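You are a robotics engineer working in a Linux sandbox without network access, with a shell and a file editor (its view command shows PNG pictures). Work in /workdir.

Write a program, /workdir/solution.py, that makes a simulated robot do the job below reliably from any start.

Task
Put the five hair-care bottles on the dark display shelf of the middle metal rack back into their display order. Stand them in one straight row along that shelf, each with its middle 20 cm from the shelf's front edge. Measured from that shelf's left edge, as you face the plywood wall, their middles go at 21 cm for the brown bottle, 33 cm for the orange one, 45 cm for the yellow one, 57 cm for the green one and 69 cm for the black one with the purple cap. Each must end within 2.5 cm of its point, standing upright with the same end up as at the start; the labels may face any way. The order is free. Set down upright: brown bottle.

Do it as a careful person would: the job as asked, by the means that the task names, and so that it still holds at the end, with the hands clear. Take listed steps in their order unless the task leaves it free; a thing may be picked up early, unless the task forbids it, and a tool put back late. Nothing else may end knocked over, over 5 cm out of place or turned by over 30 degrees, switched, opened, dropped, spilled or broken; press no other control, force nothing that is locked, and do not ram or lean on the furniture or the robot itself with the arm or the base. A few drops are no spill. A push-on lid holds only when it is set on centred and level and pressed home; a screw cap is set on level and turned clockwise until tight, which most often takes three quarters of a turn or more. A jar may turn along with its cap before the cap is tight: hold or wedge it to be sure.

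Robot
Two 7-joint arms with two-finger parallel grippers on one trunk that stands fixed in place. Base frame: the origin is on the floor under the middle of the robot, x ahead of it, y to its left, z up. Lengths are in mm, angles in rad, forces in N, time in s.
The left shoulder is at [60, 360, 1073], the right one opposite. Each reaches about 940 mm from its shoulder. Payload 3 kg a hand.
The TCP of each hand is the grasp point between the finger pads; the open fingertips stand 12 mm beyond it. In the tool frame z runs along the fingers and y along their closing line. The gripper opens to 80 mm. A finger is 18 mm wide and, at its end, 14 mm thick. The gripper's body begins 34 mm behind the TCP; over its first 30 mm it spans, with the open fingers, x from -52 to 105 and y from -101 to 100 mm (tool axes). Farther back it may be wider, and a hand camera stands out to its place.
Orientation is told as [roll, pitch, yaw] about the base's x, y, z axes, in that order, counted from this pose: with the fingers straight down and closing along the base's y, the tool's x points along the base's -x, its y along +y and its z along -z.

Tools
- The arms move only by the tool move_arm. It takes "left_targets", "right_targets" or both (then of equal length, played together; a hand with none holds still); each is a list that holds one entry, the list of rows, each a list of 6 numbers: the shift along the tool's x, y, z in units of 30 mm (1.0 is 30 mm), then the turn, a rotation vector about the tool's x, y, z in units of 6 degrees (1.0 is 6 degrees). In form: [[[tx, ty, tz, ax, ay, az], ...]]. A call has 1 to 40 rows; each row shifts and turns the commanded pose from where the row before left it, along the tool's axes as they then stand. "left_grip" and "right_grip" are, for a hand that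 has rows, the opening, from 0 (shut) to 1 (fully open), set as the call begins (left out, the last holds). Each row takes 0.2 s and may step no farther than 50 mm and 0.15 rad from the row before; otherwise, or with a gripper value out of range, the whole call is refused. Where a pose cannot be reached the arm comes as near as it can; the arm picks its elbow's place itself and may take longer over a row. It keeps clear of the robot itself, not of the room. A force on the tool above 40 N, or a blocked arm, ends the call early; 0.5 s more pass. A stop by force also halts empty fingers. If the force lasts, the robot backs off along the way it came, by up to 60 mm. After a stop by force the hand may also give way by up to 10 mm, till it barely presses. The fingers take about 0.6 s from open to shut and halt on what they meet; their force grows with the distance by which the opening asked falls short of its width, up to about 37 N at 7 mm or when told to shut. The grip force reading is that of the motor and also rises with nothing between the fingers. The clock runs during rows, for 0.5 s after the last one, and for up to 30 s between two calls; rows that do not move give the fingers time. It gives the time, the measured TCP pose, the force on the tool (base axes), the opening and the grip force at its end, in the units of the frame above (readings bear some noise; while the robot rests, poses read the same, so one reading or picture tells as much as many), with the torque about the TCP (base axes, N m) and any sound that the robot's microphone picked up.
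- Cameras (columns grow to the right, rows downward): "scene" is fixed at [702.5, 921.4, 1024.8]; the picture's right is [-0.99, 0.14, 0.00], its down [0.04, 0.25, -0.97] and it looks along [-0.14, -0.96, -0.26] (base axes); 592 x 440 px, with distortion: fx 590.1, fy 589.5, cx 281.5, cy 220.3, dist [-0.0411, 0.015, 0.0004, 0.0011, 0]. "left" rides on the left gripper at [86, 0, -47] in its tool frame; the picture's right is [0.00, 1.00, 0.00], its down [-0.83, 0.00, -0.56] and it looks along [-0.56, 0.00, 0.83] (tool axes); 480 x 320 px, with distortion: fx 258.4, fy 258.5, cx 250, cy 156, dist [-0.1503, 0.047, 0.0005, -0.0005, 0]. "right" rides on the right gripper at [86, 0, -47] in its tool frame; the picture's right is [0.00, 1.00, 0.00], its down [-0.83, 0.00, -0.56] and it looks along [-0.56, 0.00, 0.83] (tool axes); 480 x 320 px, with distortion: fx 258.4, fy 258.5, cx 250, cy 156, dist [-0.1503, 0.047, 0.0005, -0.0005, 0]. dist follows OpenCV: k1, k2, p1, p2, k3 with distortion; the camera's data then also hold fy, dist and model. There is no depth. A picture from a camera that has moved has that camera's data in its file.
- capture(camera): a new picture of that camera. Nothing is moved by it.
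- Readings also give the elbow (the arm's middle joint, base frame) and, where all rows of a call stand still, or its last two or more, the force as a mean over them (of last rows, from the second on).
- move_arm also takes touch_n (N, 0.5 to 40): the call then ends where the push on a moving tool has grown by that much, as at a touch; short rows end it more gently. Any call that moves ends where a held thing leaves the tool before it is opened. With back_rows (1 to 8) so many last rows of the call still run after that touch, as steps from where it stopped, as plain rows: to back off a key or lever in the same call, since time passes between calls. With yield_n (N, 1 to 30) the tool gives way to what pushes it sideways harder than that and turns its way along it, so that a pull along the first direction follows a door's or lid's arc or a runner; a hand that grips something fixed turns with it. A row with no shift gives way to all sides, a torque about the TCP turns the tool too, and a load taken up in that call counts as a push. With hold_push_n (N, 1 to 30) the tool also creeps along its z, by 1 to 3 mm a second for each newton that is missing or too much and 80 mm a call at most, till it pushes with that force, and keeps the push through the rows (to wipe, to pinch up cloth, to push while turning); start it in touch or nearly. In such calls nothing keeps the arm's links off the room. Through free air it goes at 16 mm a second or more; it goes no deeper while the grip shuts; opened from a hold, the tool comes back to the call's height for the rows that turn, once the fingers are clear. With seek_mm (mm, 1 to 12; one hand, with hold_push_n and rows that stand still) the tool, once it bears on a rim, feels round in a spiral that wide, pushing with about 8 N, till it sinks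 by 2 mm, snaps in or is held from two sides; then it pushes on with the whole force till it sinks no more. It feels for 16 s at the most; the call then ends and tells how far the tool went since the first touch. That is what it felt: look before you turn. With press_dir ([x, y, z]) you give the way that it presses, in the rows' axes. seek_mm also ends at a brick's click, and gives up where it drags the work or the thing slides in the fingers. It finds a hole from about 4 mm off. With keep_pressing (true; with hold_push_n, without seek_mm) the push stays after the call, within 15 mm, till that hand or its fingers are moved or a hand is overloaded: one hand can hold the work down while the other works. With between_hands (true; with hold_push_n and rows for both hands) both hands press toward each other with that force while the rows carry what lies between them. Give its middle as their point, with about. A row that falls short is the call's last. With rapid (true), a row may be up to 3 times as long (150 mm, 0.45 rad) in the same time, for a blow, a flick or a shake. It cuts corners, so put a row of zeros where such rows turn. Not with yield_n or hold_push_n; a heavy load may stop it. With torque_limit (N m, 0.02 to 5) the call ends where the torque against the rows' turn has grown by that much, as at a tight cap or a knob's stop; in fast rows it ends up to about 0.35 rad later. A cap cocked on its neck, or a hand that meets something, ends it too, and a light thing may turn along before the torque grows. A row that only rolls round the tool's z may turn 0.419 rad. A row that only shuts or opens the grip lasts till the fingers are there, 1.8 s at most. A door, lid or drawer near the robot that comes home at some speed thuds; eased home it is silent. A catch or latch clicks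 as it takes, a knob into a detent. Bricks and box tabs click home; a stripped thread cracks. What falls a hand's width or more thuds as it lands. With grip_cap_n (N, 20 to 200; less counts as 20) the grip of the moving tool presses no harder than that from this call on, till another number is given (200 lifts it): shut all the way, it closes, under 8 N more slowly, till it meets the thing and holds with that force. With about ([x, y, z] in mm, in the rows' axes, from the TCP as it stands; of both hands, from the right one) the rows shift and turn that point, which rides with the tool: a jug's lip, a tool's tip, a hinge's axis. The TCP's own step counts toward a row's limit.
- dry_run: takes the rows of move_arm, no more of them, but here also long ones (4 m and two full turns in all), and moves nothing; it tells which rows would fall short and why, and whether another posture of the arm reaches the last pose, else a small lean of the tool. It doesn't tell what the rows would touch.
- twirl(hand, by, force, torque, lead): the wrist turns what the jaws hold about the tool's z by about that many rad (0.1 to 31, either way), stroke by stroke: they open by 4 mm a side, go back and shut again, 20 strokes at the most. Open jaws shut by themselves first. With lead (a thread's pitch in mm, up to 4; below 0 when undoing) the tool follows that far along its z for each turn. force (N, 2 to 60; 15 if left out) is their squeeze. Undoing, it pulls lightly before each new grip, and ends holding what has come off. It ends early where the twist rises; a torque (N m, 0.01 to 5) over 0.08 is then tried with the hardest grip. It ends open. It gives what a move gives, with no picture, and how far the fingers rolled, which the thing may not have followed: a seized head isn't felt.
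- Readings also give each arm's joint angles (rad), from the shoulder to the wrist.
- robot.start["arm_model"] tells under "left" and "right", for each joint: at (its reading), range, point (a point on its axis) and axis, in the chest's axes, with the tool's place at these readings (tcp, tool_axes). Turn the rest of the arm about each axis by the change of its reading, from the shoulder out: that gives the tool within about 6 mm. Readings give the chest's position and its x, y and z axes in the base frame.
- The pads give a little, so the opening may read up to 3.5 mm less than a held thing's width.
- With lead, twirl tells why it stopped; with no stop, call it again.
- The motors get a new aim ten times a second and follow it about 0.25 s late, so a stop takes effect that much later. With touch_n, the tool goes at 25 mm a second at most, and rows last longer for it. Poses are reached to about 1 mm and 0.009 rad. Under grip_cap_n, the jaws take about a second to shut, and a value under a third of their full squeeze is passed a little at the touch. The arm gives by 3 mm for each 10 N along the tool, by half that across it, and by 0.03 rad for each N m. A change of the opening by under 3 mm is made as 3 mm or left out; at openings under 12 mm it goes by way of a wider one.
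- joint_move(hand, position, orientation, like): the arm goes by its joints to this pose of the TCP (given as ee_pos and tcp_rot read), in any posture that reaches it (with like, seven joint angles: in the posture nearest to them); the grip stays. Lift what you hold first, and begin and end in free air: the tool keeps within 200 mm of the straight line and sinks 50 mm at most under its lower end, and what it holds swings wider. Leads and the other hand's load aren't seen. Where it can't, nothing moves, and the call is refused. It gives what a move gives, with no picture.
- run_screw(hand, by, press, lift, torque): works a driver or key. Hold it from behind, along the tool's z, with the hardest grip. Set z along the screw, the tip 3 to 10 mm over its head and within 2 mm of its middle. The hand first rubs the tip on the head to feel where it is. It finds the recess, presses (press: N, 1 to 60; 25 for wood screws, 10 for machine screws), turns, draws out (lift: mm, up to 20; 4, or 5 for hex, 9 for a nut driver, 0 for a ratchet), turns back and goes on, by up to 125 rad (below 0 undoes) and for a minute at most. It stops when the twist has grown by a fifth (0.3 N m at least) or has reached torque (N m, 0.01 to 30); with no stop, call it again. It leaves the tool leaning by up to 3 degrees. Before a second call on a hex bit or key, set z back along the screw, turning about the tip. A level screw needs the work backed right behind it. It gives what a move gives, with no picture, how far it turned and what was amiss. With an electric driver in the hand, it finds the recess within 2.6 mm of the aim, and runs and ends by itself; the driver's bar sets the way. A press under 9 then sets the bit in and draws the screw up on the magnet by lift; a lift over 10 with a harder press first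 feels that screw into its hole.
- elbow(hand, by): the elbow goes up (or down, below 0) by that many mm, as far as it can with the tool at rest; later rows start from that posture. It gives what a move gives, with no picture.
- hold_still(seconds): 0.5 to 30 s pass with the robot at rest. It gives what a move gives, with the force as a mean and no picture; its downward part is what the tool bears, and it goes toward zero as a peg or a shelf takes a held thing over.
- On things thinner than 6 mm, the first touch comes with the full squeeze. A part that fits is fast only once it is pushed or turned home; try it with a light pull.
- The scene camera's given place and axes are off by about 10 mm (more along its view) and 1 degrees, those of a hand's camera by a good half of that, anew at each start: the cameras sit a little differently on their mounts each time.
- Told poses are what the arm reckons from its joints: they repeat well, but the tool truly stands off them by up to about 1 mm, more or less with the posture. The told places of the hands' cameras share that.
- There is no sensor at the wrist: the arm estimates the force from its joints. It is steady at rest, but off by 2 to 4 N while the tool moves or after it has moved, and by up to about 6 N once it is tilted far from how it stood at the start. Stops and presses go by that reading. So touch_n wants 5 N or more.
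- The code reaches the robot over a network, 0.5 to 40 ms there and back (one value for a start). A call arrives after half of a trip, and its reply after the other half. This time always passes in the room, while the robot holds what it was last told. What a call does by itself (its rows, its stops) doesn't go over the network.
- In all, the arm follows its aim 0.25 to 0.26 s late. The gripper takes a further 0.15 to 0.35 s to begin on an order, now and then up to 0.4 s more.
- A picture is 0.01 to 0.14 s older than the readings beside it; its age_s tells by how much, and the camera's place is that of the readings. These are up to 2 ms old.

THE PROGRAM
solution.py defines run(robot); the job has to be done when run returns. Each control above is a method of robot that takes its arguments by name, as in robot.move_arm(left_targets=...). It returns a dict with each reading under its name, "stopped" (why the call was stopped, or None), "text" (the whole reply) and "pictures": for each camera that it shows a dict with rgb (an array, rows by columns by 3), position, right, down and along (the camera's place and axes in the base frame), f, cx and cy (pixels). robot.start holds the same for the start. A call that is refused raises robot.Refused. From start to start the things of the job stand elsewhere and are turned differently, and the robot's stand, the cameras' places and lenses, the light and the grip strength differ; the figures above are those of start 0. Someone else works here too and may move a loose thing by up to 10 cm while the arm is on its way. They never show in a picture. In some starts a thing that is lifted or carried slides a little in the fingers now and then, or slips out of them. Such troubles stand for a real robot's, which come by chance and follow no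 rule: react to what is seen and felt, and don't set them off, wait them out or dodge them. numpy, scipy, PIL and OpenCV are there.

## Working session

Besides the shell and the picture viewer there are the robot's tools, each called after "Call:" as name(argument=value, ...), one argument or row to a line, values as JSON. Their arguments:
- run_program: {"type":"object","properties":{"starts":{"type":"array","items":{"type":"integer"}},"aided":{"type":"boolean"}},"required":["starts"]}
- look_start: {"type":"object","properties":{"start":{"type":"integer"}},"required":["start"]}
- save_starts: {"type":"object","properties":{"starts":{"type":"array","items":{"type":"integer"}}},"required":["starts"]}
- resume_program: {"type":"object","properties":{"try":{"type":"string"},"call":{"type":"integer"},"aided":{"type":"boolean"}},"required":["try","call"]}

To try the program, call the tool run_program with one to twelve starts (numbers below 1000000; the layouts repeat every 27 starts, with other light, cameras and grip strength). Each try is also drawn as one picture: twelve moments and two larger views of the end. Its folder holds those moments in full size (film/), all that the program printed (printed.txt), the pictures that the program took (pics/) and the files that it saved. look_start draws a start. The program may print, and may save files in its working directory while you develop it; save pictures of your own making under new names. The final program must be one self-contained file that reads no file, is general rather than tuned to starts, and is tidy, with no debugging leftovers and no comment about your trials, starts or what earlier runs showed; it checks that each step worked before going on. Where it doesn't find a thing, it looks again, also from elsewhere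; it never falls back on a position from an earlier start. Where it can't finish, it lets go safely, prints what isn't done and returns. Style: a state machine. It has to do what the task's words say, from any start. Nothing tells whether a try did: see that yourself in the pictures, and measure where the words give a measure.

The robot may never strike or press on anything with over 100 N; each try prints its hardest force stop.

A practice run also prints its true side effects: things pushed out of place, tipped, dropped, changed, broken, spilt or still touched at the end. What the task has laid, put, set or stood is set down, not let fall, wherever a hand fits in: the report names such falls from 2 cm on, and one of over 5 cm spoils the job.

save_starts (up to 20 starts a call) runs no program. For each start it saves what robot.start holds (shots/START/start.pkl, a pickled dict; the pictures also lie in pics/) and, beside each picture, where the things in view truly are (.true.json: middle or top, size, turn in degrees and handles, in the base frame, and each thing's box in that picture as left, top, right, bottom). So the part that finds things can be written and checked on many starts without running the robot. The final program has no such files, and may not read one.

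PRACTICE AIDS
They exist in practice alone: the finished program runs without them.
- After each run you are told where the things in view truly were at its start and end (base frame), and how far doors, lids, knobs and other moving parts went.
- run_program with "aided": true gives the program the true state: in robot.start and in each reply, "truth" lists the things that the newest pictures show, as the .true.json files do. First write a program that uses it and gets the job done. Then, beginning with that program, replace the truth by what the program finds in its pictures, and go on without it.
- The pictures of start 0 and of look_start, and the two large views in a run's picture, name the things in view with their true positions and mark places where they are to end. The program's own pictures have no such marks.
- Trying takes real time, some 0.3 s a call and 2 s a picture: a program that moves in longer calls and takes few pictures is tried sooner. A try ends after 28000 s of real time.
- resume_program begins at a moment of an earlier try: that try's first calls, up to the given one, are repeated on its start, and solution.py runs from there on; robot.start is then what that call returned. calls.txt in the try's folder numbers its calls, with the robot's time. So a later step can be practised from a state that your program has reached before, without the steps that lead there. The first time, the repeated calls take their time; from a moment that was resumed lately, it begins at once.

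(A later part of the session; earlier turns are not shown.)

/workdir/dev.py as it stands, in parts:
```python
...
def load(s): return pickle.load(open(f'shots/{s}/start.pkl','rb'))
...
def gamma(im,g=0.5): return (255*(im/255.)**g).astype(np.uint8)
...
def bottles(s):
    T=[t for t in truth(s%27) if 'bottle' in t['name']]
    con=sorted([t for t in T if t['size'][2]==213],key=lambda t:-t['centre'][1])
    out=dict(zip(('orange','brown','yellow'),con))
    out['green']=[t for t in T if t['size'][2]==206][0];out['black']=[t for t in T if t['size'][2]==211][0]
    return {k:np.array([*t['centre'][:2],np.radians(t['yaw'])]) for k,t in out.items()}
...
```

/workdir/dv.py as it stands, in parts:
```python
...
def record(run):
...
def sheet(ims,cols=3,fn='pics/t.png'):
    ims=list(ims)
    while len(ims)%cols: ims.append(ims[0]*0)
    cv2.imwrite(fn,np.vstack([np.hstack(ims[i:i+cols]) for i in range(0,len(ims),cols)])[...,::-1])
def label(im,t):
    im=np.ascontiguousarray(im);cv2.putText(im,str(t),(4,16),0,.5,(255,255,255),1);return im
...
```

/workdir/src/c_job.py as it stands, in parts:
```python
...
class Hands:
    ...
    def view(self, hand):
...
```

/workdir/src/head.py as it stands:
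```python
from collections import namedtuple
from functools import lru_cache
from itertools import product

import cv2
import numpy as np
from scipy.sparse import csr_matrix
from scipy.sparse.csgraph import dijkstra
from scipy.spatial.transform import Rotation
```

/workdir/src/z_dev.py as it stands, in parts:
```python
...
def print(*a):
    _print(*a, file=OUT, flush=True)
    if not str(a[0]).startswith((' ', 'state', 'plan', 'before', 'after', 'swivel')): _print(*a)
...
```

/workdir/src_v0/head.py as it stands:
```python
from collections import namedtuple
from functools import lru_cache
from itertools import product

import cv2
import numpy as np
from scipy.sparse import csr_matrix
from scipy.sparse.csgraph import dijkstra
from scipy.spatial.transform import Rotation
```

```bash
cd /workdir; cat src/c_job.py src/z_dev.py; cat build.sh ev.sh dv.py
```

```text
# ---------------------------------------------------------------------- moving

FAST, GENTLE = 30.0, 11.0
MOST_ROWS = 40


class Hands:
    """Moves the hands through configs, takes their pictures and keeps the newest readings."""

    def __init__(self, robot):
        self.robot, self.now = robot, robot.start
        self.arms = {hand: Arm(hand, robot.start) for hand in SIDES}
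        self.mounts = {hand: np.zeros(6) for hand in SIDES}
        self.whites = {}

    def reading(self, hand, key):
        return np.array(self.now[f"{hand}_{key}"], float)

    def tool(self, hand):
        axes = Rotation.from_euler("xyz", self.reading(hand, "tcp_rot")).as_matrix() @ TOOL_DOWN
        return self.reading(hand, "ee_pos"), axes, float(self.reading(hand, "opening"))

    def config(self, hand):
        place, (_, pitch, yaw) = self.reading(hand, "ee_pos"), self.reading(hand, "tcp_rot")
        line = place - self.arms[hand].shoulder
        rough = np.arctan2(line[1], line[0]) + SIDES[hand] * self.reading(hand, "joint angles")[6]
        return np.r_[place, rough + wrap(yaw - rough), pitch]

    def view(self, hand):
        place, axes, opening = self.tool(other_hand(hand))
        balls = np.vstack([HAND_BALLS, finger_balls(opening)])
        balls[:, :3] = place + balls[:, :3] @ axes.T
        picture = self.robot.capture(camera=hand)["pictures"][hand]
        if hand not in self.whites:
            self.whites[hand] = white_of(picture)
        return View(picture, self.whites[hand], self.mounts[hand], self.tool(hand), balls)

    def views(self):
        return [self.view(hand) for hand in SIDES]

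    def stops(self, hand, way, pace):
        """A way cut into steps of one row each, which start and end softly."""
        way = np.vstack([self.config(hand), way])
        lengths = np.linalg.norm(np.diff(way, axis=0) * [1, 1, 1, 0, 0], axis=1)
        turns = np.linalg.norm(np.diff(way[:, 3:], axis=0), axis=1)
        rows = np.r_[0, np.cumsum(np.maximum(lengths / pace, turns / min(0.13, 0.009 * pace)) + 1e-6)]
        speeds = np.r_[0.5, np.ones(max(int(np.ceil(rows[-1])) - 1, 0)), 0.5]
        at = np.cumsum(speeds) / speeds.sum() * rows[-1]
        return np.stack([np.interp(at, rows, column) for column in way.T], 1)

    def rows(self, hand, stops):
        place, axes, _ = self.tool(hand)
        rows = []
        for stop, turned in zip(stops, tool_axes(stops)):
            turning = Rotation.from_matrix(axes.T @ turned).as_rotvec()
            rows.append(np.r_[(stop[:3] - place) @ axes / 30, turning / np.radians(6)].tolist())
            place, axes = stop[:3], turned
        return rows

    def move(self, ways, pace=FAST, **options):
        """Takes each named hand along its way; tells why they were stopped, if they were."""
        stops = {hand: self.stops(hand, way, pace) for hand, way in ways.items()}
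        count = max(len(steps) for steps in stops.values()) + 1
        for part in np.array_split(np.arange(count), int(np.ceil(count / MOST_ROWS))):
            targets = {f"{hand}_targets": [self.rows(hand, steps[np.minimum(part, len(steps) - 1)])]
                       for hand, steps in stops.items()}
            self.now = self.robot.move_arm(**targets, **options)
            if self.now["stopped"]:
                break
        return self.now["stopped"]

    def set_opening(self, hand, opening, rest=0.0):
        rows = [[0.0] * 6] * (1 + round(rest / 0.2))
        self.now = self.robot.move_arm(**{f"{hand}_targets": [rows], f"{hand}_grip": float(opening / FULL_OPENING)})

    def untwist(self, hand):
        """Takes the twist out of a steep upper arm, so that the elbow stays on top when the arm reaches out."""
        for _ in range(3):
            q = self.reading(hand, "joint angles")
            LOG('before', hand, q)
            if abs(q[0] - q[2]) < 0.25:
                return
            half = (q[0] + q[2]) / 2
            self.now = self.robot.joint_move(hand=hand, position=self.reading(hand, "ee_pos").tolist(),
                                             orientation=self.reading(hand, "tcp_rot").tolist(),
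                                             like=np.r_[half, q[1], half, q[3:]].tolist())


# --------------------------------------------------------------------- the job

# The left hand's viewpoints as x, y, z, yaw and pitch (degrees); the right hand mirrors them.
VIEWPOINTS = [(520, 170, 1030, 0, 8), (540, 170, 1030, 45, 15), (490, 170, 950, 0, -12), (560, 180, 1010, -45, 8),
              (700, 170, 1020, 0, 12)]
IN_FRONT = (430, 1000, -520, 560)
PLACED = 9.0
STEP = 15.0


class Job:
    """The state machine: each state is a method that does one step, checks it and returns the next state."""

    def __init__(self, robot):
        self.hands = Hands(robot)
        self.poses, self.lost = {}, set()
        self.shelf = self.planner = self.grip = self.stops = self.hold = None

    def run(self):
        state = self.survey
        for _ in range(260):
            LOG('state', state.__name__) if state != self.carry else 0
            state = state()
            if not state:
                break

    def tour(self):
        views = []
        for x, y, z, yaw, pitch in VIEWPOINTS:
            self.hands.move({hand: [x, side * y, z, side * np.radians(yaw), np.radians(pitch)]
                             for hand, side in SIDES.items()})
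            if not views:
                for hand in SIDES:
                    self.hands.untwist(hand)
            views += self.hands.views()
        return views

    def survey(self):
        hands = self.hands
        hands.move({hand: at_height(hands.config(hand), 960) for hand in SIDES})
        views = self.tour()
        for hand in SIDES:
            LOG('swivel', hand, SWIVEL(hands, hand))
        height, self.poses = calibrate(views, hands.mounts, IN_FRONT)
        self.shelf = find_shelf(views, self.poses, height)
        self.planner = Planner(hands.arms, self.shelf, self.poses)
        hands.move({hand: self.planner.travel(hand, hands.config(hand), self.planner.rest(hand)) for hand in SIDES})
        KEEP('calib', (hands.mounts, self.shelf.origin, self.shelf.axes, dict(self.poses)))
        self.track(hands.views())
        return self.choose

    def track(self, views, held=None):
        """Brings the standing bottles' poses up to date; tells whether one is no longer where it was."""
        KEEP('look', (len(views), held, {n: p.copy() for n, p in self.poses.items()}))
        changed = False
        for name, pose in without(self.poses, held).items():
            others = without(self.poses, name)
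            fit = fit_bottle(views, name, pose, others)
            if not is_sure(fit):
                missing = fit.expected >= 40 and fit.matched < 0.25 * fit.expected
                was = fit
                fit = search_bottle(views, name, self.shelf.area(), self.shelf.origin[2], others)
                if not (fit and is_sure(fit)):
                    if missing:
                        LOG('  missing', name, was.matched, was.expected, fit and (fit.matched, fit.expected, fit.pose))
                    continue
            shift, turned = np.linalg.norm(fit.pose[:2] - pose[:2]), wrap(fit.pose[3] - pose[3], np.pi)
            moved = shift > 7 + 6 * fit.sigma[:2].max() or abs(turned) > 0.25 + 8 * fit.sigma[3]
            if moved:
                LOG('  moved', name, shift, turned, fit.matched, fit.expected, fit.pose, fit.sigma)
            if moved or (not held and fit.sigma[:2].max() < 0.4 and fit.sigma[3] < 0.025):
                self.poses[name] = fit.pose
            changed |= moved
        return changed

    def unplaced(self):
        return [name for name, pose in self.poses.items() if np.linalg.norm(pose[:2] - self.shelf.goal(name)) > PLACED]

    def go(self, hand, end):
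        start = self.hands.config(hand)
        if span(start, end) > 5:
            self.hands.move({hand: self.planner.travel(hand, start, end)})

    def choose(self):
        if not self.unplaced():
            return self.finish
        plan = self.planner.choose(self.unplaced())
        LOG('plan', plan and (plan.grip.hand, plan.grip.name, plan.grip.config, plan.grip.across, plan.final, plan.path[1:, [0, 1, 3]].round(1).tolist()))
        if not plan:
            return None
        self.grip = plan.grip
        self.stops = [stop for a, b in zip(plan.path, plan.path[1:]) for stop in between(a, b, STEP)[1:]]
        return self.approach

    def approach(self):
        grip = self.grip
        self.go(other_hand(grip.hand), self.planner.rest(other_hand(grip.hand)))
        self.go(grip.hand, at_height(grip.config, self.planner.hover))
        self.hands.set_opening(grip.hand, grip.opening)
        return self.choose if self.track(self.hands.views()) else self.descend

    def aim(self):
        pose, config = self.poses[self.grip.name], self.hands.config(self.grip.hand)
        return np.r_[pose[:2], self.grip.config[2], config[3] + wrap(pose[3] - config[3], np.pi / 2), config[4]]

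    def descend(self):
        grip = self.grip
        top = self.shelf.origin[2] + SHAPES[grip.name].height
        if self.hands.move({grip.hand: at_height(self.aim(), top + 22)}) or self.track(self.hands.views()):
            return self.withdraw
        if self.hands.move({grip.hand: self.aim()}, GENTLE, touch_n=8):
            return self.withdraw
        view, pose = self.hands.view(grip.hand), self.poses[grip.name]
        rim = fit_rim(view, grip.name, pose, without(self.poses, grip.name))
        LOG('  between', rim.matched, rim.expected, rim.pose[:2] - pose[:2])
        if self.track([view], grip.name) or self.is_off(rim, pose, 7):
            return self.withdraw
        return self.grasp

    @staticmethod
    def is_off(rim, pose, tolerance):
        return rim.expected >= 8 and (rim.matched < 0.35 * rim.expected or np.linalg.norm(rim.pose[:2] - pose[:2]) > tolerance)

    def held_pose(self):
        place, axes, _ = self.hands.tool(self.grip.hand)
        return pose_of(place + axes @ self.hold[0], axes @ self.hold[1])

    def grasp(self):
        grip, hands = self.grip, self.hands
        hands.set_opening(grip.hand, 0.0)
        place, axes, opening = hands.tool(grip.hand)
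        if abs(opening - grip.width - 1) > 5:
            LOG('BADGRIP', opening)
            return self.release
        pose = np.r_[place[:2], self.shelf.origin[2], hands.config(grip.hand)[3] + grip.across * np.pi / 2, 0, 0]
        rim = fit_rim(hands.view(grip.hand), grip.name, pose, without(self.poses, grip.name))
        LOG('  ref', rim.matched, rim.expected, rim.pose[:2] - pose[:2])
        self.hold = (rim.pose[:3] - place) @ axes, axes.T @ bottle_axes(pose)
        self.stops.insert(0, at_height(hands.config(grip.hand), grip.config[2] + LIFT))
        return self.carry

    def carry(self):
        grip, hands = self.grip, self.hands
        stopped = hands.move({grip.hand: self.stops.pop(0)}, GENTLE)
        pose = self.poses[grip.name] = self.held_pose()
        views = [hands.view(grip.hand)]
        rim = fit_rim(views[0], grip.name, pose, without(self.poses, grip.name))
        LOG('  held', rim.matched, rim.expected, rim.pose[:2] - pose[:2])
        KEEP('held', (grip.name, pose))
        if hands.reading(grip.hand, "opening") < grip.width - 12:
            LOG('SLIPPED OUT')
            return self.withdraw
        if stopped or self.is_off(rim, pose, 4.5):
            LOG('SLID', grip.name)
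            hands.view(other_hand(grip.hand))
            return self.set_down
        if len(self.stops) % 4 == 0:
            views.append(hands.view(other_hand(grip.hand)))
        if self.track(views, grip.name):
            self.stops = []
        return self.carry if self.stops else self.set_down

    def set_down(self):
        grip, hands = self.grip, self.hands
        hands.move({grip.hand: at_height(hands.config(grip.hand), grip.config[2] - 2)}, 3.0, touch_n=7)
        hands.view(grip.hand)
        hands.set_opening(grip.hand, grip.width + 10, rest=1.0)
        return self.steady

    def steady(self):
        grip, hands = self.grip, self.hands
        config = hands.config(grip.hand)
        pose = np.r_[config[:2], self.shelf.origin[2], config[3] + grip.across * np.pi / 2, 0, 0]
        rim = search_rim(hands.view(grip.hand), grip.name, pose, without(self.poses, grip.name))
        LOG('  steady', rim.matched, rim.expected, rim.pose[:2] - pose[:2])
        if rim.matched >= max(6, 0.45 * rim.expected) and np.linalg.norm(rim.pose[:2] - pose[:2]) > 4:
            pose = rim.pose
            hands.move({grip.hand: np.r_[pose[:2], config[2:]]}, 4.0)
        self.poses[grip.name] = pose
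        return self.regrip if self.stops else self.release

    def regrip(self):
        grip, hands = self.grip, self.hands
        pose, others = self.poses[grip.name], without(self.poses, grip.name)
        views = [hands.view(grip.hand), hands.view(other_hand(grip.hand))]
        fit = fit_bottle(views, grip.name, pose, others, [0, 1], (24, 14, 8, 5))
        LOG('  regrip', fit.matched, fit.expected, fit.pose[:2] - pose[:2])
        if fit.matched < 0.35 * fit.expected:
            return self.release
        self.poses[grip.name] = fit.pose
        return self.release if hands.move({grip.hand: self.aim()}, GENTLE, touch_n=8) else self.grasp

    def release(self):
        grip, hands = self.grip, self.hands
        config = hands.config(grip.hand)[None]
        opening = release_opening(grip)
        while opening > grip.width + 14 and self.planner.bottle_room(config, finger_balls(opening), grip.name)[0] < 5:
            opening -= 4
        hands.set_opening(grip.hand, opening)
        return self.withdraw

    def withdraw(self):
        hand = self.grip.hand
        self.hands.move({hand: at_height(self.hands.config(hand), self.planner.hover)}, 15.0)
        self.track(self.hands.views())
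        return self.choose

    def finish(self):
        for hand in SIDES:
            self.go(hand, self.planner.rest(hand))
        self.track(self.hands.views())
        if self.unplaced():
            return self.choose
        LOG('end', {name: (pose[:2] - self.shelf.goal(name)).round(1).tolist() for name, pose in self.poses.items()})


def run(robot):
    Job(robot).run()


# ---- development only
import pickle, time, traceback
np.set_printoptions(precision=2, suppress=True, linewidth=200)
RECORD = []
OUT = open('out.txt', 'w')
_print = print
def print(*a):
    _print(*a, file=OUT, flush=True)
    if not str(a[0]).startswith((' ', 'state', 'plan', 'before', 'after', 'swivel')): _print(*a)
def LOG(*a): print(*a)
def KEEP(kind, data): RECORD.append((kind, data))
def SWIVEL(hands, hand):
    a = hands.arms[hand]; E = hands.reading(hand, 'elbow'); W = a.posture(hands.config(hand)[None])[1][0]; S = a.shoulder
    d = unit(W - S); side = unit(np.cross([0, 0, 1], d)); up = np.cross(d, side)
    return round(float(np.degrees(np.arctan2((E - S) @ side, (E - S) @ up))), 1)
class Spy:
    def __init__(self, robot): self.r, self.start, self.Refused, self.n, self.seen = robot, robot.start, robot.Refused, 0, {}
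    def __getattr__(self, name):
        def call(**k):
            out = getattr(self.r, name)(**k); self.n += 1
            keep = dict(out)
            if 'pictures' in keep: keep['pictures'] = {c: {**p, 'rgb': cv2.imencode('.png', p['rgb'])[1]} for c, p in out['pictures'].items()}
            RECORD.append((name, (self.n, k, keep)))
            if name != 'capture' and 'clock' in out:
                hs = [h for h in SIDES if h + '_targets' in k or k.get('hand') == h] or list(SIDES)
                print(f"   #{self.n} {out['clock']}s {name.replace('move_arm', '')}", {a: round(float(b), 2) for a, b in k.items() if np.isscalar(b) and a != 'hand'} or '', *[f"{h[0]} {np.array(out[h+'_ee_pos'])} {np.array(out[h+'_tcp_rot'])} F{np.array(out[h+'_ft_force'])} o{out[h+'_opening']} g{out[h+'_grip_force']}" for h in hs], ('TOUCH' if 'changed by as much' in out['stopped'] else 'STOP ' + str(out['stopped'])) if out['stopped'] else '', *[l for l in out['text'].split('\n') if 'sound' in l.lower() or 'heard' in l.lower()])
            if name == 'capture':
                for t in out.get('truth') or []:
                    if 'bottle' in t['name']:
                        c = np.array(t['centre']); key = min(self.seen, key=lambda q: np.linalg.norm(self.seen[q][0] - c), default=None)
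                        d = np.linalg.norm(self.seen[key][0] - c) if key is not None else 999
                        if d > 0.9 or abs(t.get('tilt', 0) - self.seen[key][1]) > 0.5:
                            print('      truth', t['name'][:4], c, 'yaw', t.get('yaw'), 'tilt', t.get('tilt'), t.get('foot_top_z'))
                            self.seen[len(self.seen)] = (c, t.get('tilt', 0))
            return out
        return call
_run = run
def run(robot):
    try:
        _run(Spy(robot))
    except Exception:
        traceback.print_exc(); print(traceback.format_exc())
    pickle.dump(({k: v for k, v in robot.start.items() if k != 'pictures'}, RECORD), open('log.pkl', 'wb'))
cd /workdir; cat src/head.py src/a_vision.py src/b_plan.py src/c_job.py src/z_dev.py > solution.py; python -c "import solution"
# usage: ev.sh run  -> compact slide events
grep -B${2:-3} -A${3:-14} -e '^SL' -e '^BAD' runs/$1/out.txt | sed -E 's/F\[[^]]*\]//; s/ +/ /g; s/\[ /[/g; s/\{[^}]*\}//' | grep -v '^state' | cut -c1-110
from dev import *
import sys,time
exec(open('src/head.py').read()+open('src/a_vision.py').read()+open('src/b_plan.py').read())
np.set_printoptions(precision=1,suppress=True,linewidth=200)
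def record(run):
    st,R=pickle.load(open(f'runs/{run}/log.pkl','rb'));caps={};whites={};now=st;cal=[d for k,d in R if k=='calib']
    mounts=cal[-1][0] if cal else {h:np.zeros(6) for h in SIDES}
    for k,d in R:
        if k=='capture':
            n,kw,out=d;h=kw['camera'];p=dict(out['pictures'][h]);p['rgb']=cv2.imdecode(p['rgb'],1)
            caps[n]=dict(hand=h,pic=p,now=now,truth=out.get('truth'),mount=mounts[h],white=whites.setdefault(h,white_of(p)) if h not in whites else whites[h])
        elif k in('move_arm','elbow','hold_still','joint_move'): now=d[2]
    return st,caps,cal,R
def tool(now,h): return np.array(now[h+'_ee_pos'],float),Rot.from_euler('xyz',now[h+'_tcp_rot']).as_matrix()@TOOL_DOWN,now[h+'_opening']
def view(c):
    h=c['hand'];p,a,o=tool(c['now'],other_hand(h));b=np.vstack([HAND_BALLS,finger_balls(o)]);b[:,:3]=p+b[:,:3]@a.T
    return View(c['pic'],c['white'],c['mount'],tool(c['now'],h),b)
def sheet(ims,cols=3,fn='pics/t.png'):
    ims=list(ims)
    while len(ims)%cols: ims.append(ims[0]*0)
    cv2.imwrite(fn,np.vstack([np.hstack(ims[i:i+cols]) for i in range(0,len(ims),cols)])[...,::-1])
def label(im,t):
    im=np.ascontiguousarray(im);cv2.putText(im,str(t),(4,16),0,.5,(255,255,255),1);return im
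if __name__=='__main__':
    st,caps,cal,R=record(sys.argv[1]);sheet([label(gamma(caps[int(n)]['pic']['rgb'],.7)[::-1,::-1],n) for n in sys.argv[2:]])
def overlay(v,poses,k=1,reach=6,edges=True):
    im=cv2.resize(gamma(np.clip(v.image*255,0,255),0.7),None,fx=k,fy=k,interpolation=cv2.INTER_CUBIC)
    for n,p in poses.items():
        for part in SHAPES[n].parts:
            for q in v.outline(SHAPES[n],part,p)[1]:
                if v.inside(q): cv2.circle(im,tuple(((q+.5)*k-.5).round().astype(int)),1,(255,0,0),-1)
        if edges:
            for q in find_edges(v,n,p,without(poses,n),reach).pixels: cv2.circle(im,tuple(((q+.5)*k-.5).round().astype(int)),1,(0,255,255),-1)
    return im[::-1,::-1]
def true_pose(c,near):
    T=[t for t in c['truth'] if 'bottle' in t['name']];t=min(T,key=lambda t:np.linalg.norm(np.array(t['centre'][:2])-near[:2]))
    return np.array([*t['centre'][:2],t['foot_top_z'][0],np.radians(t['yaw']),0,0])
def helds(R):
    last=None
    for k,d in R:
        if k=='capture': last=d[0]
        if k=='held': yield last,d[0],d[1]
```

```bash
cd /workdir; ls runs | tr '\n' ' '; cat dev.py; cat tplan.py | head -80
```

```text
002_start1 004_start19 005_start0 006_start0 006_start10 006_start12 006_start15 006_start16 006_start19 006_start2 006_start23 006_start24 006_start6 006_start8 006_start9 007_start0 008_start0 008_start1 008_start2 008_start3 008_start4 008_start5 009_start0 010_start0 010_start1 010_start2 010_start3 010_start4 010_start5 011_start11 011_start12 011_start14 011_start19 011_start20 011_start6 011_start8 011_start9 import pickle, json, numpy as np, cv2
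def load(s): return pickle.load(open(f'shots/{s}/start.pkl','rb'))
def truth(s):
    th={}
    for c in ('scene','left','right'):
        for t in json.load(open(f'shots/{s}/pics/000_{c}.true.json'))['things']:
            if 'lid' in t['name']: continue
            th[(t['name'],tuple(t.get('centre',t.get('top'))))]=t
    return list(th.values())
def shelf(s):
    for q in (s,s%27,s%27+27):
        try:
            for t in truth(q):
                if 'shelf' in t['name']: return np.array(t['top'])
        except FileNotFoundError: pass
    return np.array([728,0,600.])
def project(p,P):
    P=np.asarray(P,float)
    R=np.array([p['right'],p['down'],p['along']],float)
    c=(P-np.array(p['position']))@R.T
    z=np.maximum(c[...,2],1e-3)
    x=c[...,0]/z;y=c[...,1]/z
    k1,k2,p1,p2,k3=p['dist'];r2=x*x+y*y
    d=1+k1*r2+k2*r2*r2+k3*r2**3
    u=x*d+2*p1*x*y+p2*(r2+2*x*x);v=y*d+p1*(r2+2*y*y)+2*p2*x*y
    uv=np.stack([u*p['f']+p['cx'],v*p['fy']+p['cy']],-1)
    uv[(c[...,2]<10)|(r2>2.5)]=-1e4
    return uv
def rect(p,x0,x1,y0,y1,z,res=1.0):
    X,Y=np.meshgrid(np.arange(x1,x0,-res),np.arange(y1,y0,-res),indexing='ij')
    uv=project(p,np.stack([X,Y,np.full_like(X,z,dtype=float)],-1)).astype(np.float32)
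    return cv2.remap(p['rgb'],uv[...,0],uv[...,1],cv2.INTER_CUBIC)
def gamma(im,g=0.5): return (255*(im/255.)**g).astype(np.uint8)
def line(im,p,a,b,col=(255,0,0),k=1):
    uv=project(p,np.linspace(a,b,40))
    for i in range(39):
        if uv[i,0]>-1e3 and uv[i+1,0]>-1e3:
            cv2.line(im,tuple(((uv[i]+.5)*k-.5).round().astype(int)),tuple(((uv[i+1]+.5)*k-.5).round().astype(int)),col,1)
SURVEY=[0,2,6,8,9,10,12,15,16,19,23,24]
def survey(s):
    st,log=pickle.load(open(f'runs/006_start{s}/log.pkl','rb'))
    return [(h,c['pictures'][h],r) for h,c,r in log]
def bottles(s):
    T=[t for t in truth(s%27) if 'bottle' in t['name']]
    con=sorted([t for t in T if t['size'][2]==213],key=lambda t:-t['centre'][1])
    out=dict(zip(('orange','brown','yellow'),con))
    out['green']=[t for t in T if t['size'][2]==206][0];out['black']=[t for t in T if t['size'][2]==211][0]
    return {k:np.array([*t['centre'][:2],np.radians(t['yaw'])]) for k,t in out.items()}
from scipy.spatial.transform import Rotation as Rot
def fk(model,q,chest=np.array([0,0,1073.])):
    R=np.eye(3);t=np.zeros(3);pts=[];axs=[]
    for a,p,q0,qi in zip(model['axis'],model['point'],model['at'],q):
        a=np.array(a);p=np.array(p)
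        pts.append(R@p+t+chest);axs.append(R@a)
        Q=Rot.from_rotvec(a*(qi-q0)).as_matrix()
        t=R@(p-Q@p)+t;R=R@Q
    return np.array(pts),np.array(axs),R@np.array(model['tcp'])+t+chest
def swivel(pts):
    S,E,W=pts[0],pts[3],pts[4]
    d=(W-S)/np.linalg.norm(W-S);side=np.cross([0,0,1],d);side/=np.linalg.norm(side);up=np.cross(d,side)
    return np.degrees(np.arctan2((E-S)@side,(E-S)@up))
from dev import *
import time,sys
exec(open('src/head.py').read()+open('src/a_vision.py').read()+open('src/b_plan.py').read())
def simulate(s,rng=None,verbose=True):
    st=load(s);sh=shelf(s);S=Shelf([sh[0]-178,sh[1],600],0)
    poses={n:np.array([b[0],b[1],600,b[2],0,0]) for n,b in bottles(s).items()}
    P=Planner({h:Arm(h,st) for h in SIDES},S,poses);out=[];cur={h:P.rest(h) for h in SIDES};worst=99;t=time.time()
    when=rng.integers(0,5) if rng else -1
    for step in range(12):
        todo=[n for n in poses if np.linalg.norm(poses[n][:2]-S.goal(n))>10]
        if not todo: break
        if step==when:
            for _ in range(2):
                n=rng.choice(list(poses))
                for _ in range(100):
                    a=rng.uniform(0,7);q=poses[n][:2]+rng.uniform(40,100)*np.array([np.cos(a),np.sin(a)]);l=S.local(np.r_[q,0])
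                    if 30<l[0]<315 and abs(l[1])<375 and all(np.linalg.norm(q-p[:2])>72 for p in without(poses,n).values()): poses[n][:2]=q;break
            todo=[n for n in poses if np.linalg.norm(poses[n][:2]-S.goal(n))>10]
        pl=P.choose(todo)
        if pl is None: out.append('STUCK '+str({n:p[[0,1,3]].round(1) for n,p in poses.items()}));worst=-1;break
        g=pl.grip;way=np.vstack([between(a,b,5) for a,b in zip(pl.path,pl.path[1:])])
        r1=P.open_room(g.hand,g.name,g.config[None],g.opening)[0];r2=P.held_room(g,way).min()
        o=other_hand(g.hand);back=P.travel(o,cur[o],P.rest(o));cur[o]=P.rest(o)
        if back is None: out.append('NOBACK');worst=-3
        tr=P.travel(g.hand,cur[g.hand],at_height(g.config,P.hover));cur[g.hand]=at_height(pl.path[-1],P.hover)
        r3=P.arm_room(g.hand,np.vstack([between(a,b,5) for a,b in zip(tr,tr[1:])])).min() if tr is not None else -2;worst=min(worst,r1,r2,r3)
        out.append(f"{g.name[:3]}{'' if pl.final else '*'} {g.hand[0]}{'W' if g.across else ''} y{np.degrees(g.config[3]):.0f}>{np.degrees(pl.path[-1][3]):.0f} p{np.degrees(g.config[4]):.0f} r{min(r1,99):.0f}/{r2:.0f} n{len(pl.path)}{' NOTRAVEL' if tr is None else '' if len(tr)==2 else f' V{len(tr)}:{r3:.0f}'}".replace(' p0',''))
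        poses[g.name][:2]=pl.path[-1][:2];poses[g.name][3]+=pl.path[-1][3]-g.config[3]
    if verbose or worst<7 or len(out)>7: print(s,f'{time.time()-t:.0f}s',' | '.join(out),flush=True)
    return worst,len(out)
if __name__=='__main__':
    for s in range(27): simulate(s)
```

```bash
cd /workdir; cat > refs.py <<'E'
from dv import *
import glob,os,re
for run in sorted(os.path.basename(p) for p in glob.glob('runs/01[01]_*')):
    L=open(f'runs/{run}/out.txt').read().split('\n');plan=None;n=0;out=[]
    for l in L:
        m=re.match(r'\s+#(\d+)',l)
        if m: n=int(m.group(1))
        if l.startswith('plan ('):
            m=re.match(r"plan \('(\w+)', '(\w+)', array\(\[([^]]*)\]\), (\w+)",l);c=[float(x) for x in m.group(3).split(',')];plan=f"{m.group(2)[:3]}{'W' if m.group(4)=='True' else ''}{'' if abs(c[4])<.01 else 'p%.0f'%np.degrees(c[4])}"
        if l.startswith('  ref'): p=l.split();out.append(f"{plan}#{n+1}:{p[1]}/{p[2]}")
        if l.startswith('SLID'): out.append(f'SLID#{n+1}')
    print(run[4:],' '.join(out))
E
python refs.py
```

```text
start0 bla#33:37/58 yel#74:10/17 ora#123:14/17 bro#185:9/17 gre#232:15/16 SLID#250 gre#261:16/16
start1 bro#30:16/19 yel#65:13/18 bro#114:18/18 bro#134:17/18 bro#154:18/18 bro#176:19/19 bla#201:42/57 gre#254:15/16 oraWp10#308:20/20
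start2 grep10#30:12/13 bla#74:37/46 yel#124:9/19 ora#175:12/19 bro#230:12/19
start3 gre#30:15/15 bla#79:32/48 yel#131:15/19 ora#173:18/19 bro#219:16/19
start4 ora#30:18/18 SLID#37 ora#48:18/18 bro#85:18/18 bla#130:42/50 SLID#135 bla#146:40/50 yel#192:12/18 SLID#196 yel#206:5/19 gre#247:15/15
start5 yel#33:18/18 ora#68:16/18 bro#114:16/18 bla#164:34/51 gre#222:15/15
start11 bro#30:15/18 bla#82:36/45 gre#124:16/17 yelp-20#176:0/0 ora#216:17/18
start12 ora#30:18/18 yel#71:8/18 SLID#79 yel#112:6/18 bro#153:10/18 greW#209:21/21 SLID#229 greW#240:21/21 bla#282:40/51
start14 gre#30:17/17 ora#75:15/17 bro#128:14/19 yelp10#186:11/15 bla#227:40/45 SLID#233 bla#244:40/45 SLID#253 bla#264:44/53
start19 bla#30:38/43 ora#66:19/19 yel#123:9/20 SLID#130 yel#141:4/18 bro#169:11/19 yel#229:16/18 SLID#233 yel#243:16/19
start20 bla#33:34/45 ora#76:18/18 yel#129:6/19 SLID#131 yel#154:8/19 SLID#167 yel#178:14/18 bro#211:15/17 grep10#267:13/13
start6 bro#30:18/18 ora#76:18/18 yelp-10#131:17/22 bla#178:37/43 gre#222:15/15
start8 ora#33:18/18 bla#89:27/51 broW#113:23/23 yelp-10#162:11/20 bla#209:35/52 grep-10#246:16/19
start9 bro#30:14/18 bla#77:24/53 gre#132:15/15 yelp-28#176:0/0 orap-20#215:2/2
```

```bash
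cd /workdir; cat > sh2.py <<'E'
from dv import *
import glob,os
_c={}
def rec(s):
    if s not in _c: _c[s]=record(s if '_' in s else os.path.basename(sorted(glob.glob(f'runs/01[01]_start{s}'))[-1]))
    return _c[s]
if __name__=='__main__':
    ims=[]
    for a in sys.argv[1:]:
        s,n=a.split(':');c=rec(s)[1][int(n)];ims.append(label(gamma(c['pic']['rgb'],.7)[::-1,::-1],a))
    sheet(ims)
E
python sh2.py 0:33 1:308 12:209 8:113 9:176 11:176 20:129 0:232 19:277
```

```text
(no output)
```

View /workdir/pics/t.png

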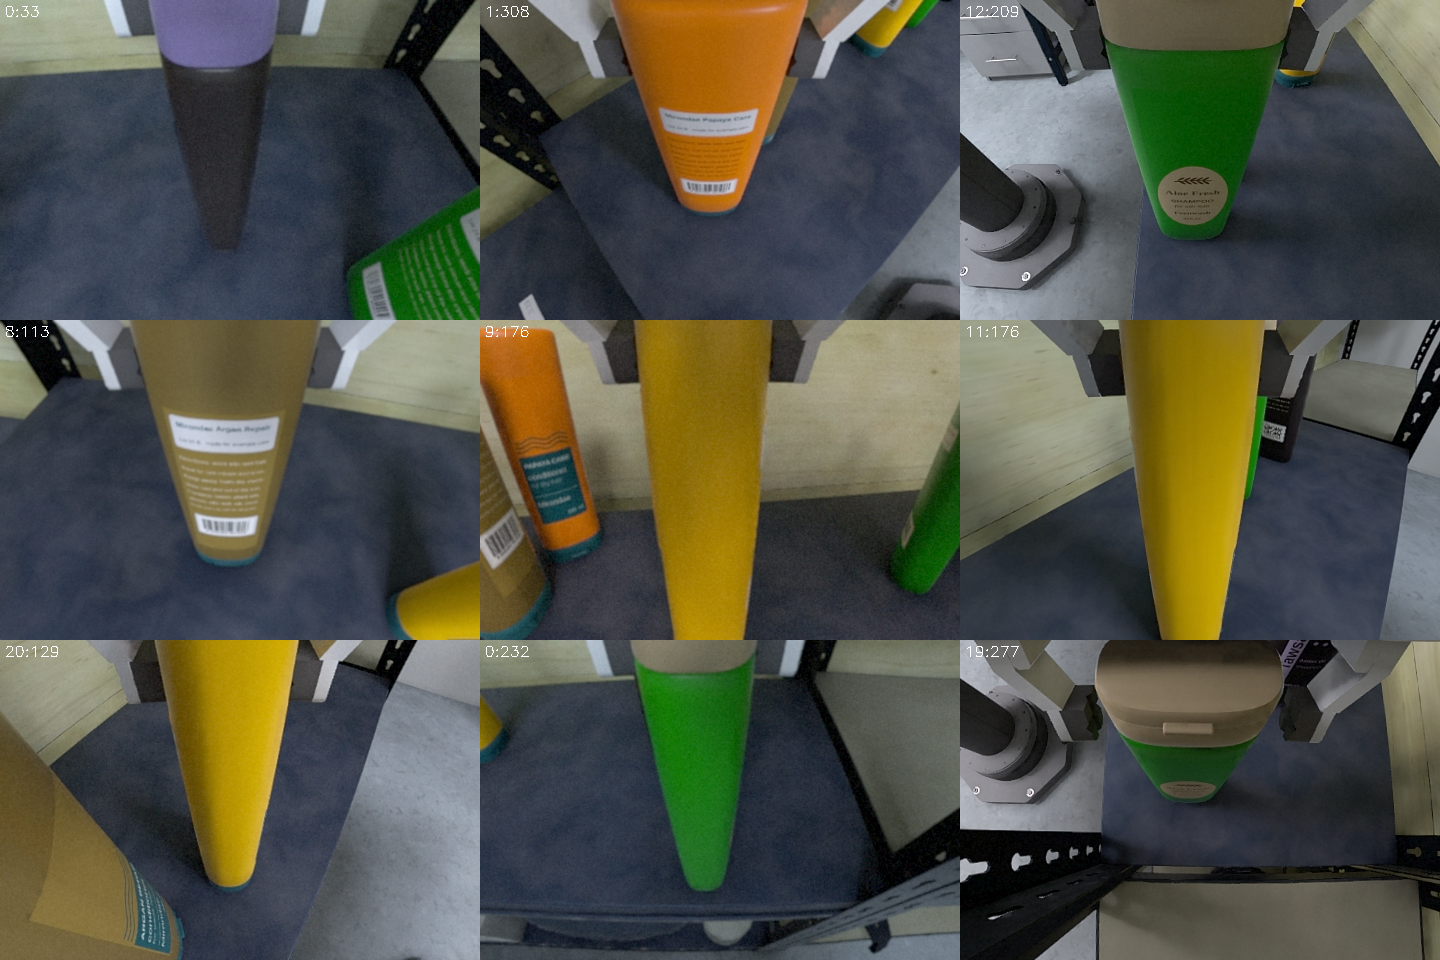

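```bash
cd /workdir; cat > hs.py <<'E'
from sh2 import *
ims=[]
for a in sys.argv[1:]:
    s,n=a.split(':');c=rec(s)[1][int(n)];v=view(c)
    h,sa,va=cv2.split(cv2.cvtColor(cv2.GaussianBlur(v.image,(0,0),0.8),cv2.COLOR_RGB2HSV))
    col=np.zeros((320,480,3),np.uint8)
    for k,cc in dict(orange=(255,100,0),yellow=(255,255,0),brown=(120,80,30),green=(0,200,0),tan=(220,190,160),purple=(150,80,255)).items(): col[v.masks[k]>0]=cc
    ims+=[label(gamma(c['pic']['rgb'],.7)[::-1,::-1],a),col[::-1,::-1],cv2.applyColorMap((np.clip((sa-.4)/.6,0,1)*255).astype(np.uint8),cv2.COLORMAP_TURBO)[::-1,::-1,::-1],cv2.applyColorMap((np.clip((h-20)/40,0,1)*255).astype(np.uint8),cv2.COLORMAP_TURBO)[::-1,::-1,::-1]]
sheet(ims,4)
E
python hs.py 20:129 4:206 19:169
```

```text
(no output)
```

View /workdir/pics/t.png

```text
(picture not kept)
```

```bash
cd /workdir; cat > mkbench.py <<'E'
from dv import *
import glob,os
B={}
for run in sorted(os.path.basename(p) for p in glob.glob('runs/01[01]_*')+glob.glob('runs/008_*')):
    st,caps,cal,R=record(run)
    if not cal: continue
    s=int(run.split('start')[1]);cur={n:np.array([b[0],b[1],600,b[2],0,0]) for n,b in bottles(s).items()};tilt={n:0 for n in cur}
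    for n,c in caps.items():
        seen=set()
        for t in c['truth'] or []:
            if 'bottle' not in t['name'] or 'lid' in t['name']: continue
            k=min(cur,key=lambda k:np.linalg.norm(cur[k][:2]-t['centre'][:2]))
            cur[k]=np.array([*t['centre'][:2],t['foot_top_z'][0],np.radians(t['yaw']),0,0]);tilt[k]=t.get('tilt',0);seen.add(k)
        c['true']=dict(cur);c['tilt']=dict(tilt);c['pic']['rgb']=cv2.imencode('.png',c['pic']['rgb'])[1];del c['truth']
        c['now']={k:v for k,v in c['now'].items() if k not in('pictures','truth','text','arm_model')}
    last=None
    for k,d in R:
        if k=='capture': last=d[0]
        if k=='held': caps[last]['held']=d
    B[run]=dict(caps=caps,cal=cal[-1],st={k:v for k,v in st.items() if k!='truth'},looks=None)
    print(run,len(caps))
pickle.dump(B,open('bench.pkl','wb'))
E
python mkbench.py; ls -la bench.pkl; python - <<'E'
import pickle
st,R=pickle.load(open('/workdir/runs/010_start0/log.pkl','rb'))
for t in st['truth']: print(t)
E
```

```text
008_start0 150
008_start1 150
008_start2 150
008_start3 156
008_start4 150
008_start5 150
010_start0 161
010_start1 202
010_start2 156
010_start3 142
010_start4 164
010_start5 145
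011_start11 153
011_start12 179
011_start14 165
011_start19 416
011_start20 175
011_start6 145
011_start8 161
011_start9 172
-rw-r--r-- 1 agent agent 682252314 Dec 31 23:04 bench.pkl
{'name': 'conditioner bottle', 'centre': [592.0, 69.0, 706.0], 'size': [62.0, 44.0, 213.0], 'yaw': -168.0, 'tilt': 0, 'foot_top_z': [600.0, 813.0]}
{'name': 'middle rack display shelf', 'top': [728.0, 0.0, 600.0], 'size': [815.0, 327.0], 'yaw': -90.0}
{'name': 'conditioner bottle', 'centre': [666.0, 281.0, 706.0], 'size': [62.0, 44.0, 213.0], 'yaw': 102.0, 'tilt': 0, 'foot_top_z': [600.0, 813.0]}
{'name': 'conditioner bottle', 'centre': [666.0, 152.0, 706.0], 'size': [62.0, 44.0, 213.0], 'yaw': -77.0, 'tilt': 0, 'foot_top_z': [600.0, 813.0]}
{'name': 'shampoo bottle', 'centre': [594.0, -285.0, 703.0], 'size': [63.0, 36.0, 206.0], 'yaw': 0.0, 'tilt': 0, 'foot_top_z': [600.0, 806.0]}
{'name': 'shampoo bottle', 'centre': [669.0, -169.0, 705.0], 'size': [67.0, 38.0, 211.0], 'yaw': 0.0, 'tilt': 0, 'foot_top_z': [600.0, 811.0]}
{'name': 'flip lid', 'centre': [594.0, -285.0, 810.0], 'handles': [[594.0, -305.0, 807.0]], 'moves': 'turns', 'axis': [-1.0, 0.0, 0.0], 'pivot': [594.0, -267.0, 806.0], 'now': -0.0, 'shut_open': [0.0, 165.0]}
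{'name': 'flip lid', 'centre': [669.0, -169.0, 815.0], 'handles': [[669.0, -189.0, 812.0]], 'moves': 'turns', 'axis': [-1.0, 0.0, 0.0], 'pivot': [669.0, -151.0, 811.0], 'now': -0.0, 'shut_open': [0.0, 165.0]}
{'name': 'flip lid', 'centre': [666.0, 281.0, 605.0], 'handles': [[689.0, 286.0, 608.0]], 'moves': 'turns', 'axis': [-0.21, 0.98, 0.0], 'pivot': [644.0, 276.0, 609.0], 'now': 0.0, 'shut_open': [0.0, 165.0]}
{'name': 'flip lid', 'centre': [666.0, 152.0, 605.0], 'handles': [[643.0, 147.0, 608.0]], 'moves': 'turns', 'axis': [0.23, -0.97, 0.0], 'pivot': [688.0, 157.0, 609.0], 'now': 0.0, 'shut_open': [0.0, 165.0]}
{'name': 'flip lid', 'centre': [592.0, 69.0, 605.0], 'handles': [[587.0, 92.0, 608.0]], 'moves': 'turns', 'axis': [-0.98, -0.2, 0.0], 'pivot': [597.0, 47.0, 609.0], 'now': 0.0, 'shut_open': [0.0, 165.0]}
```

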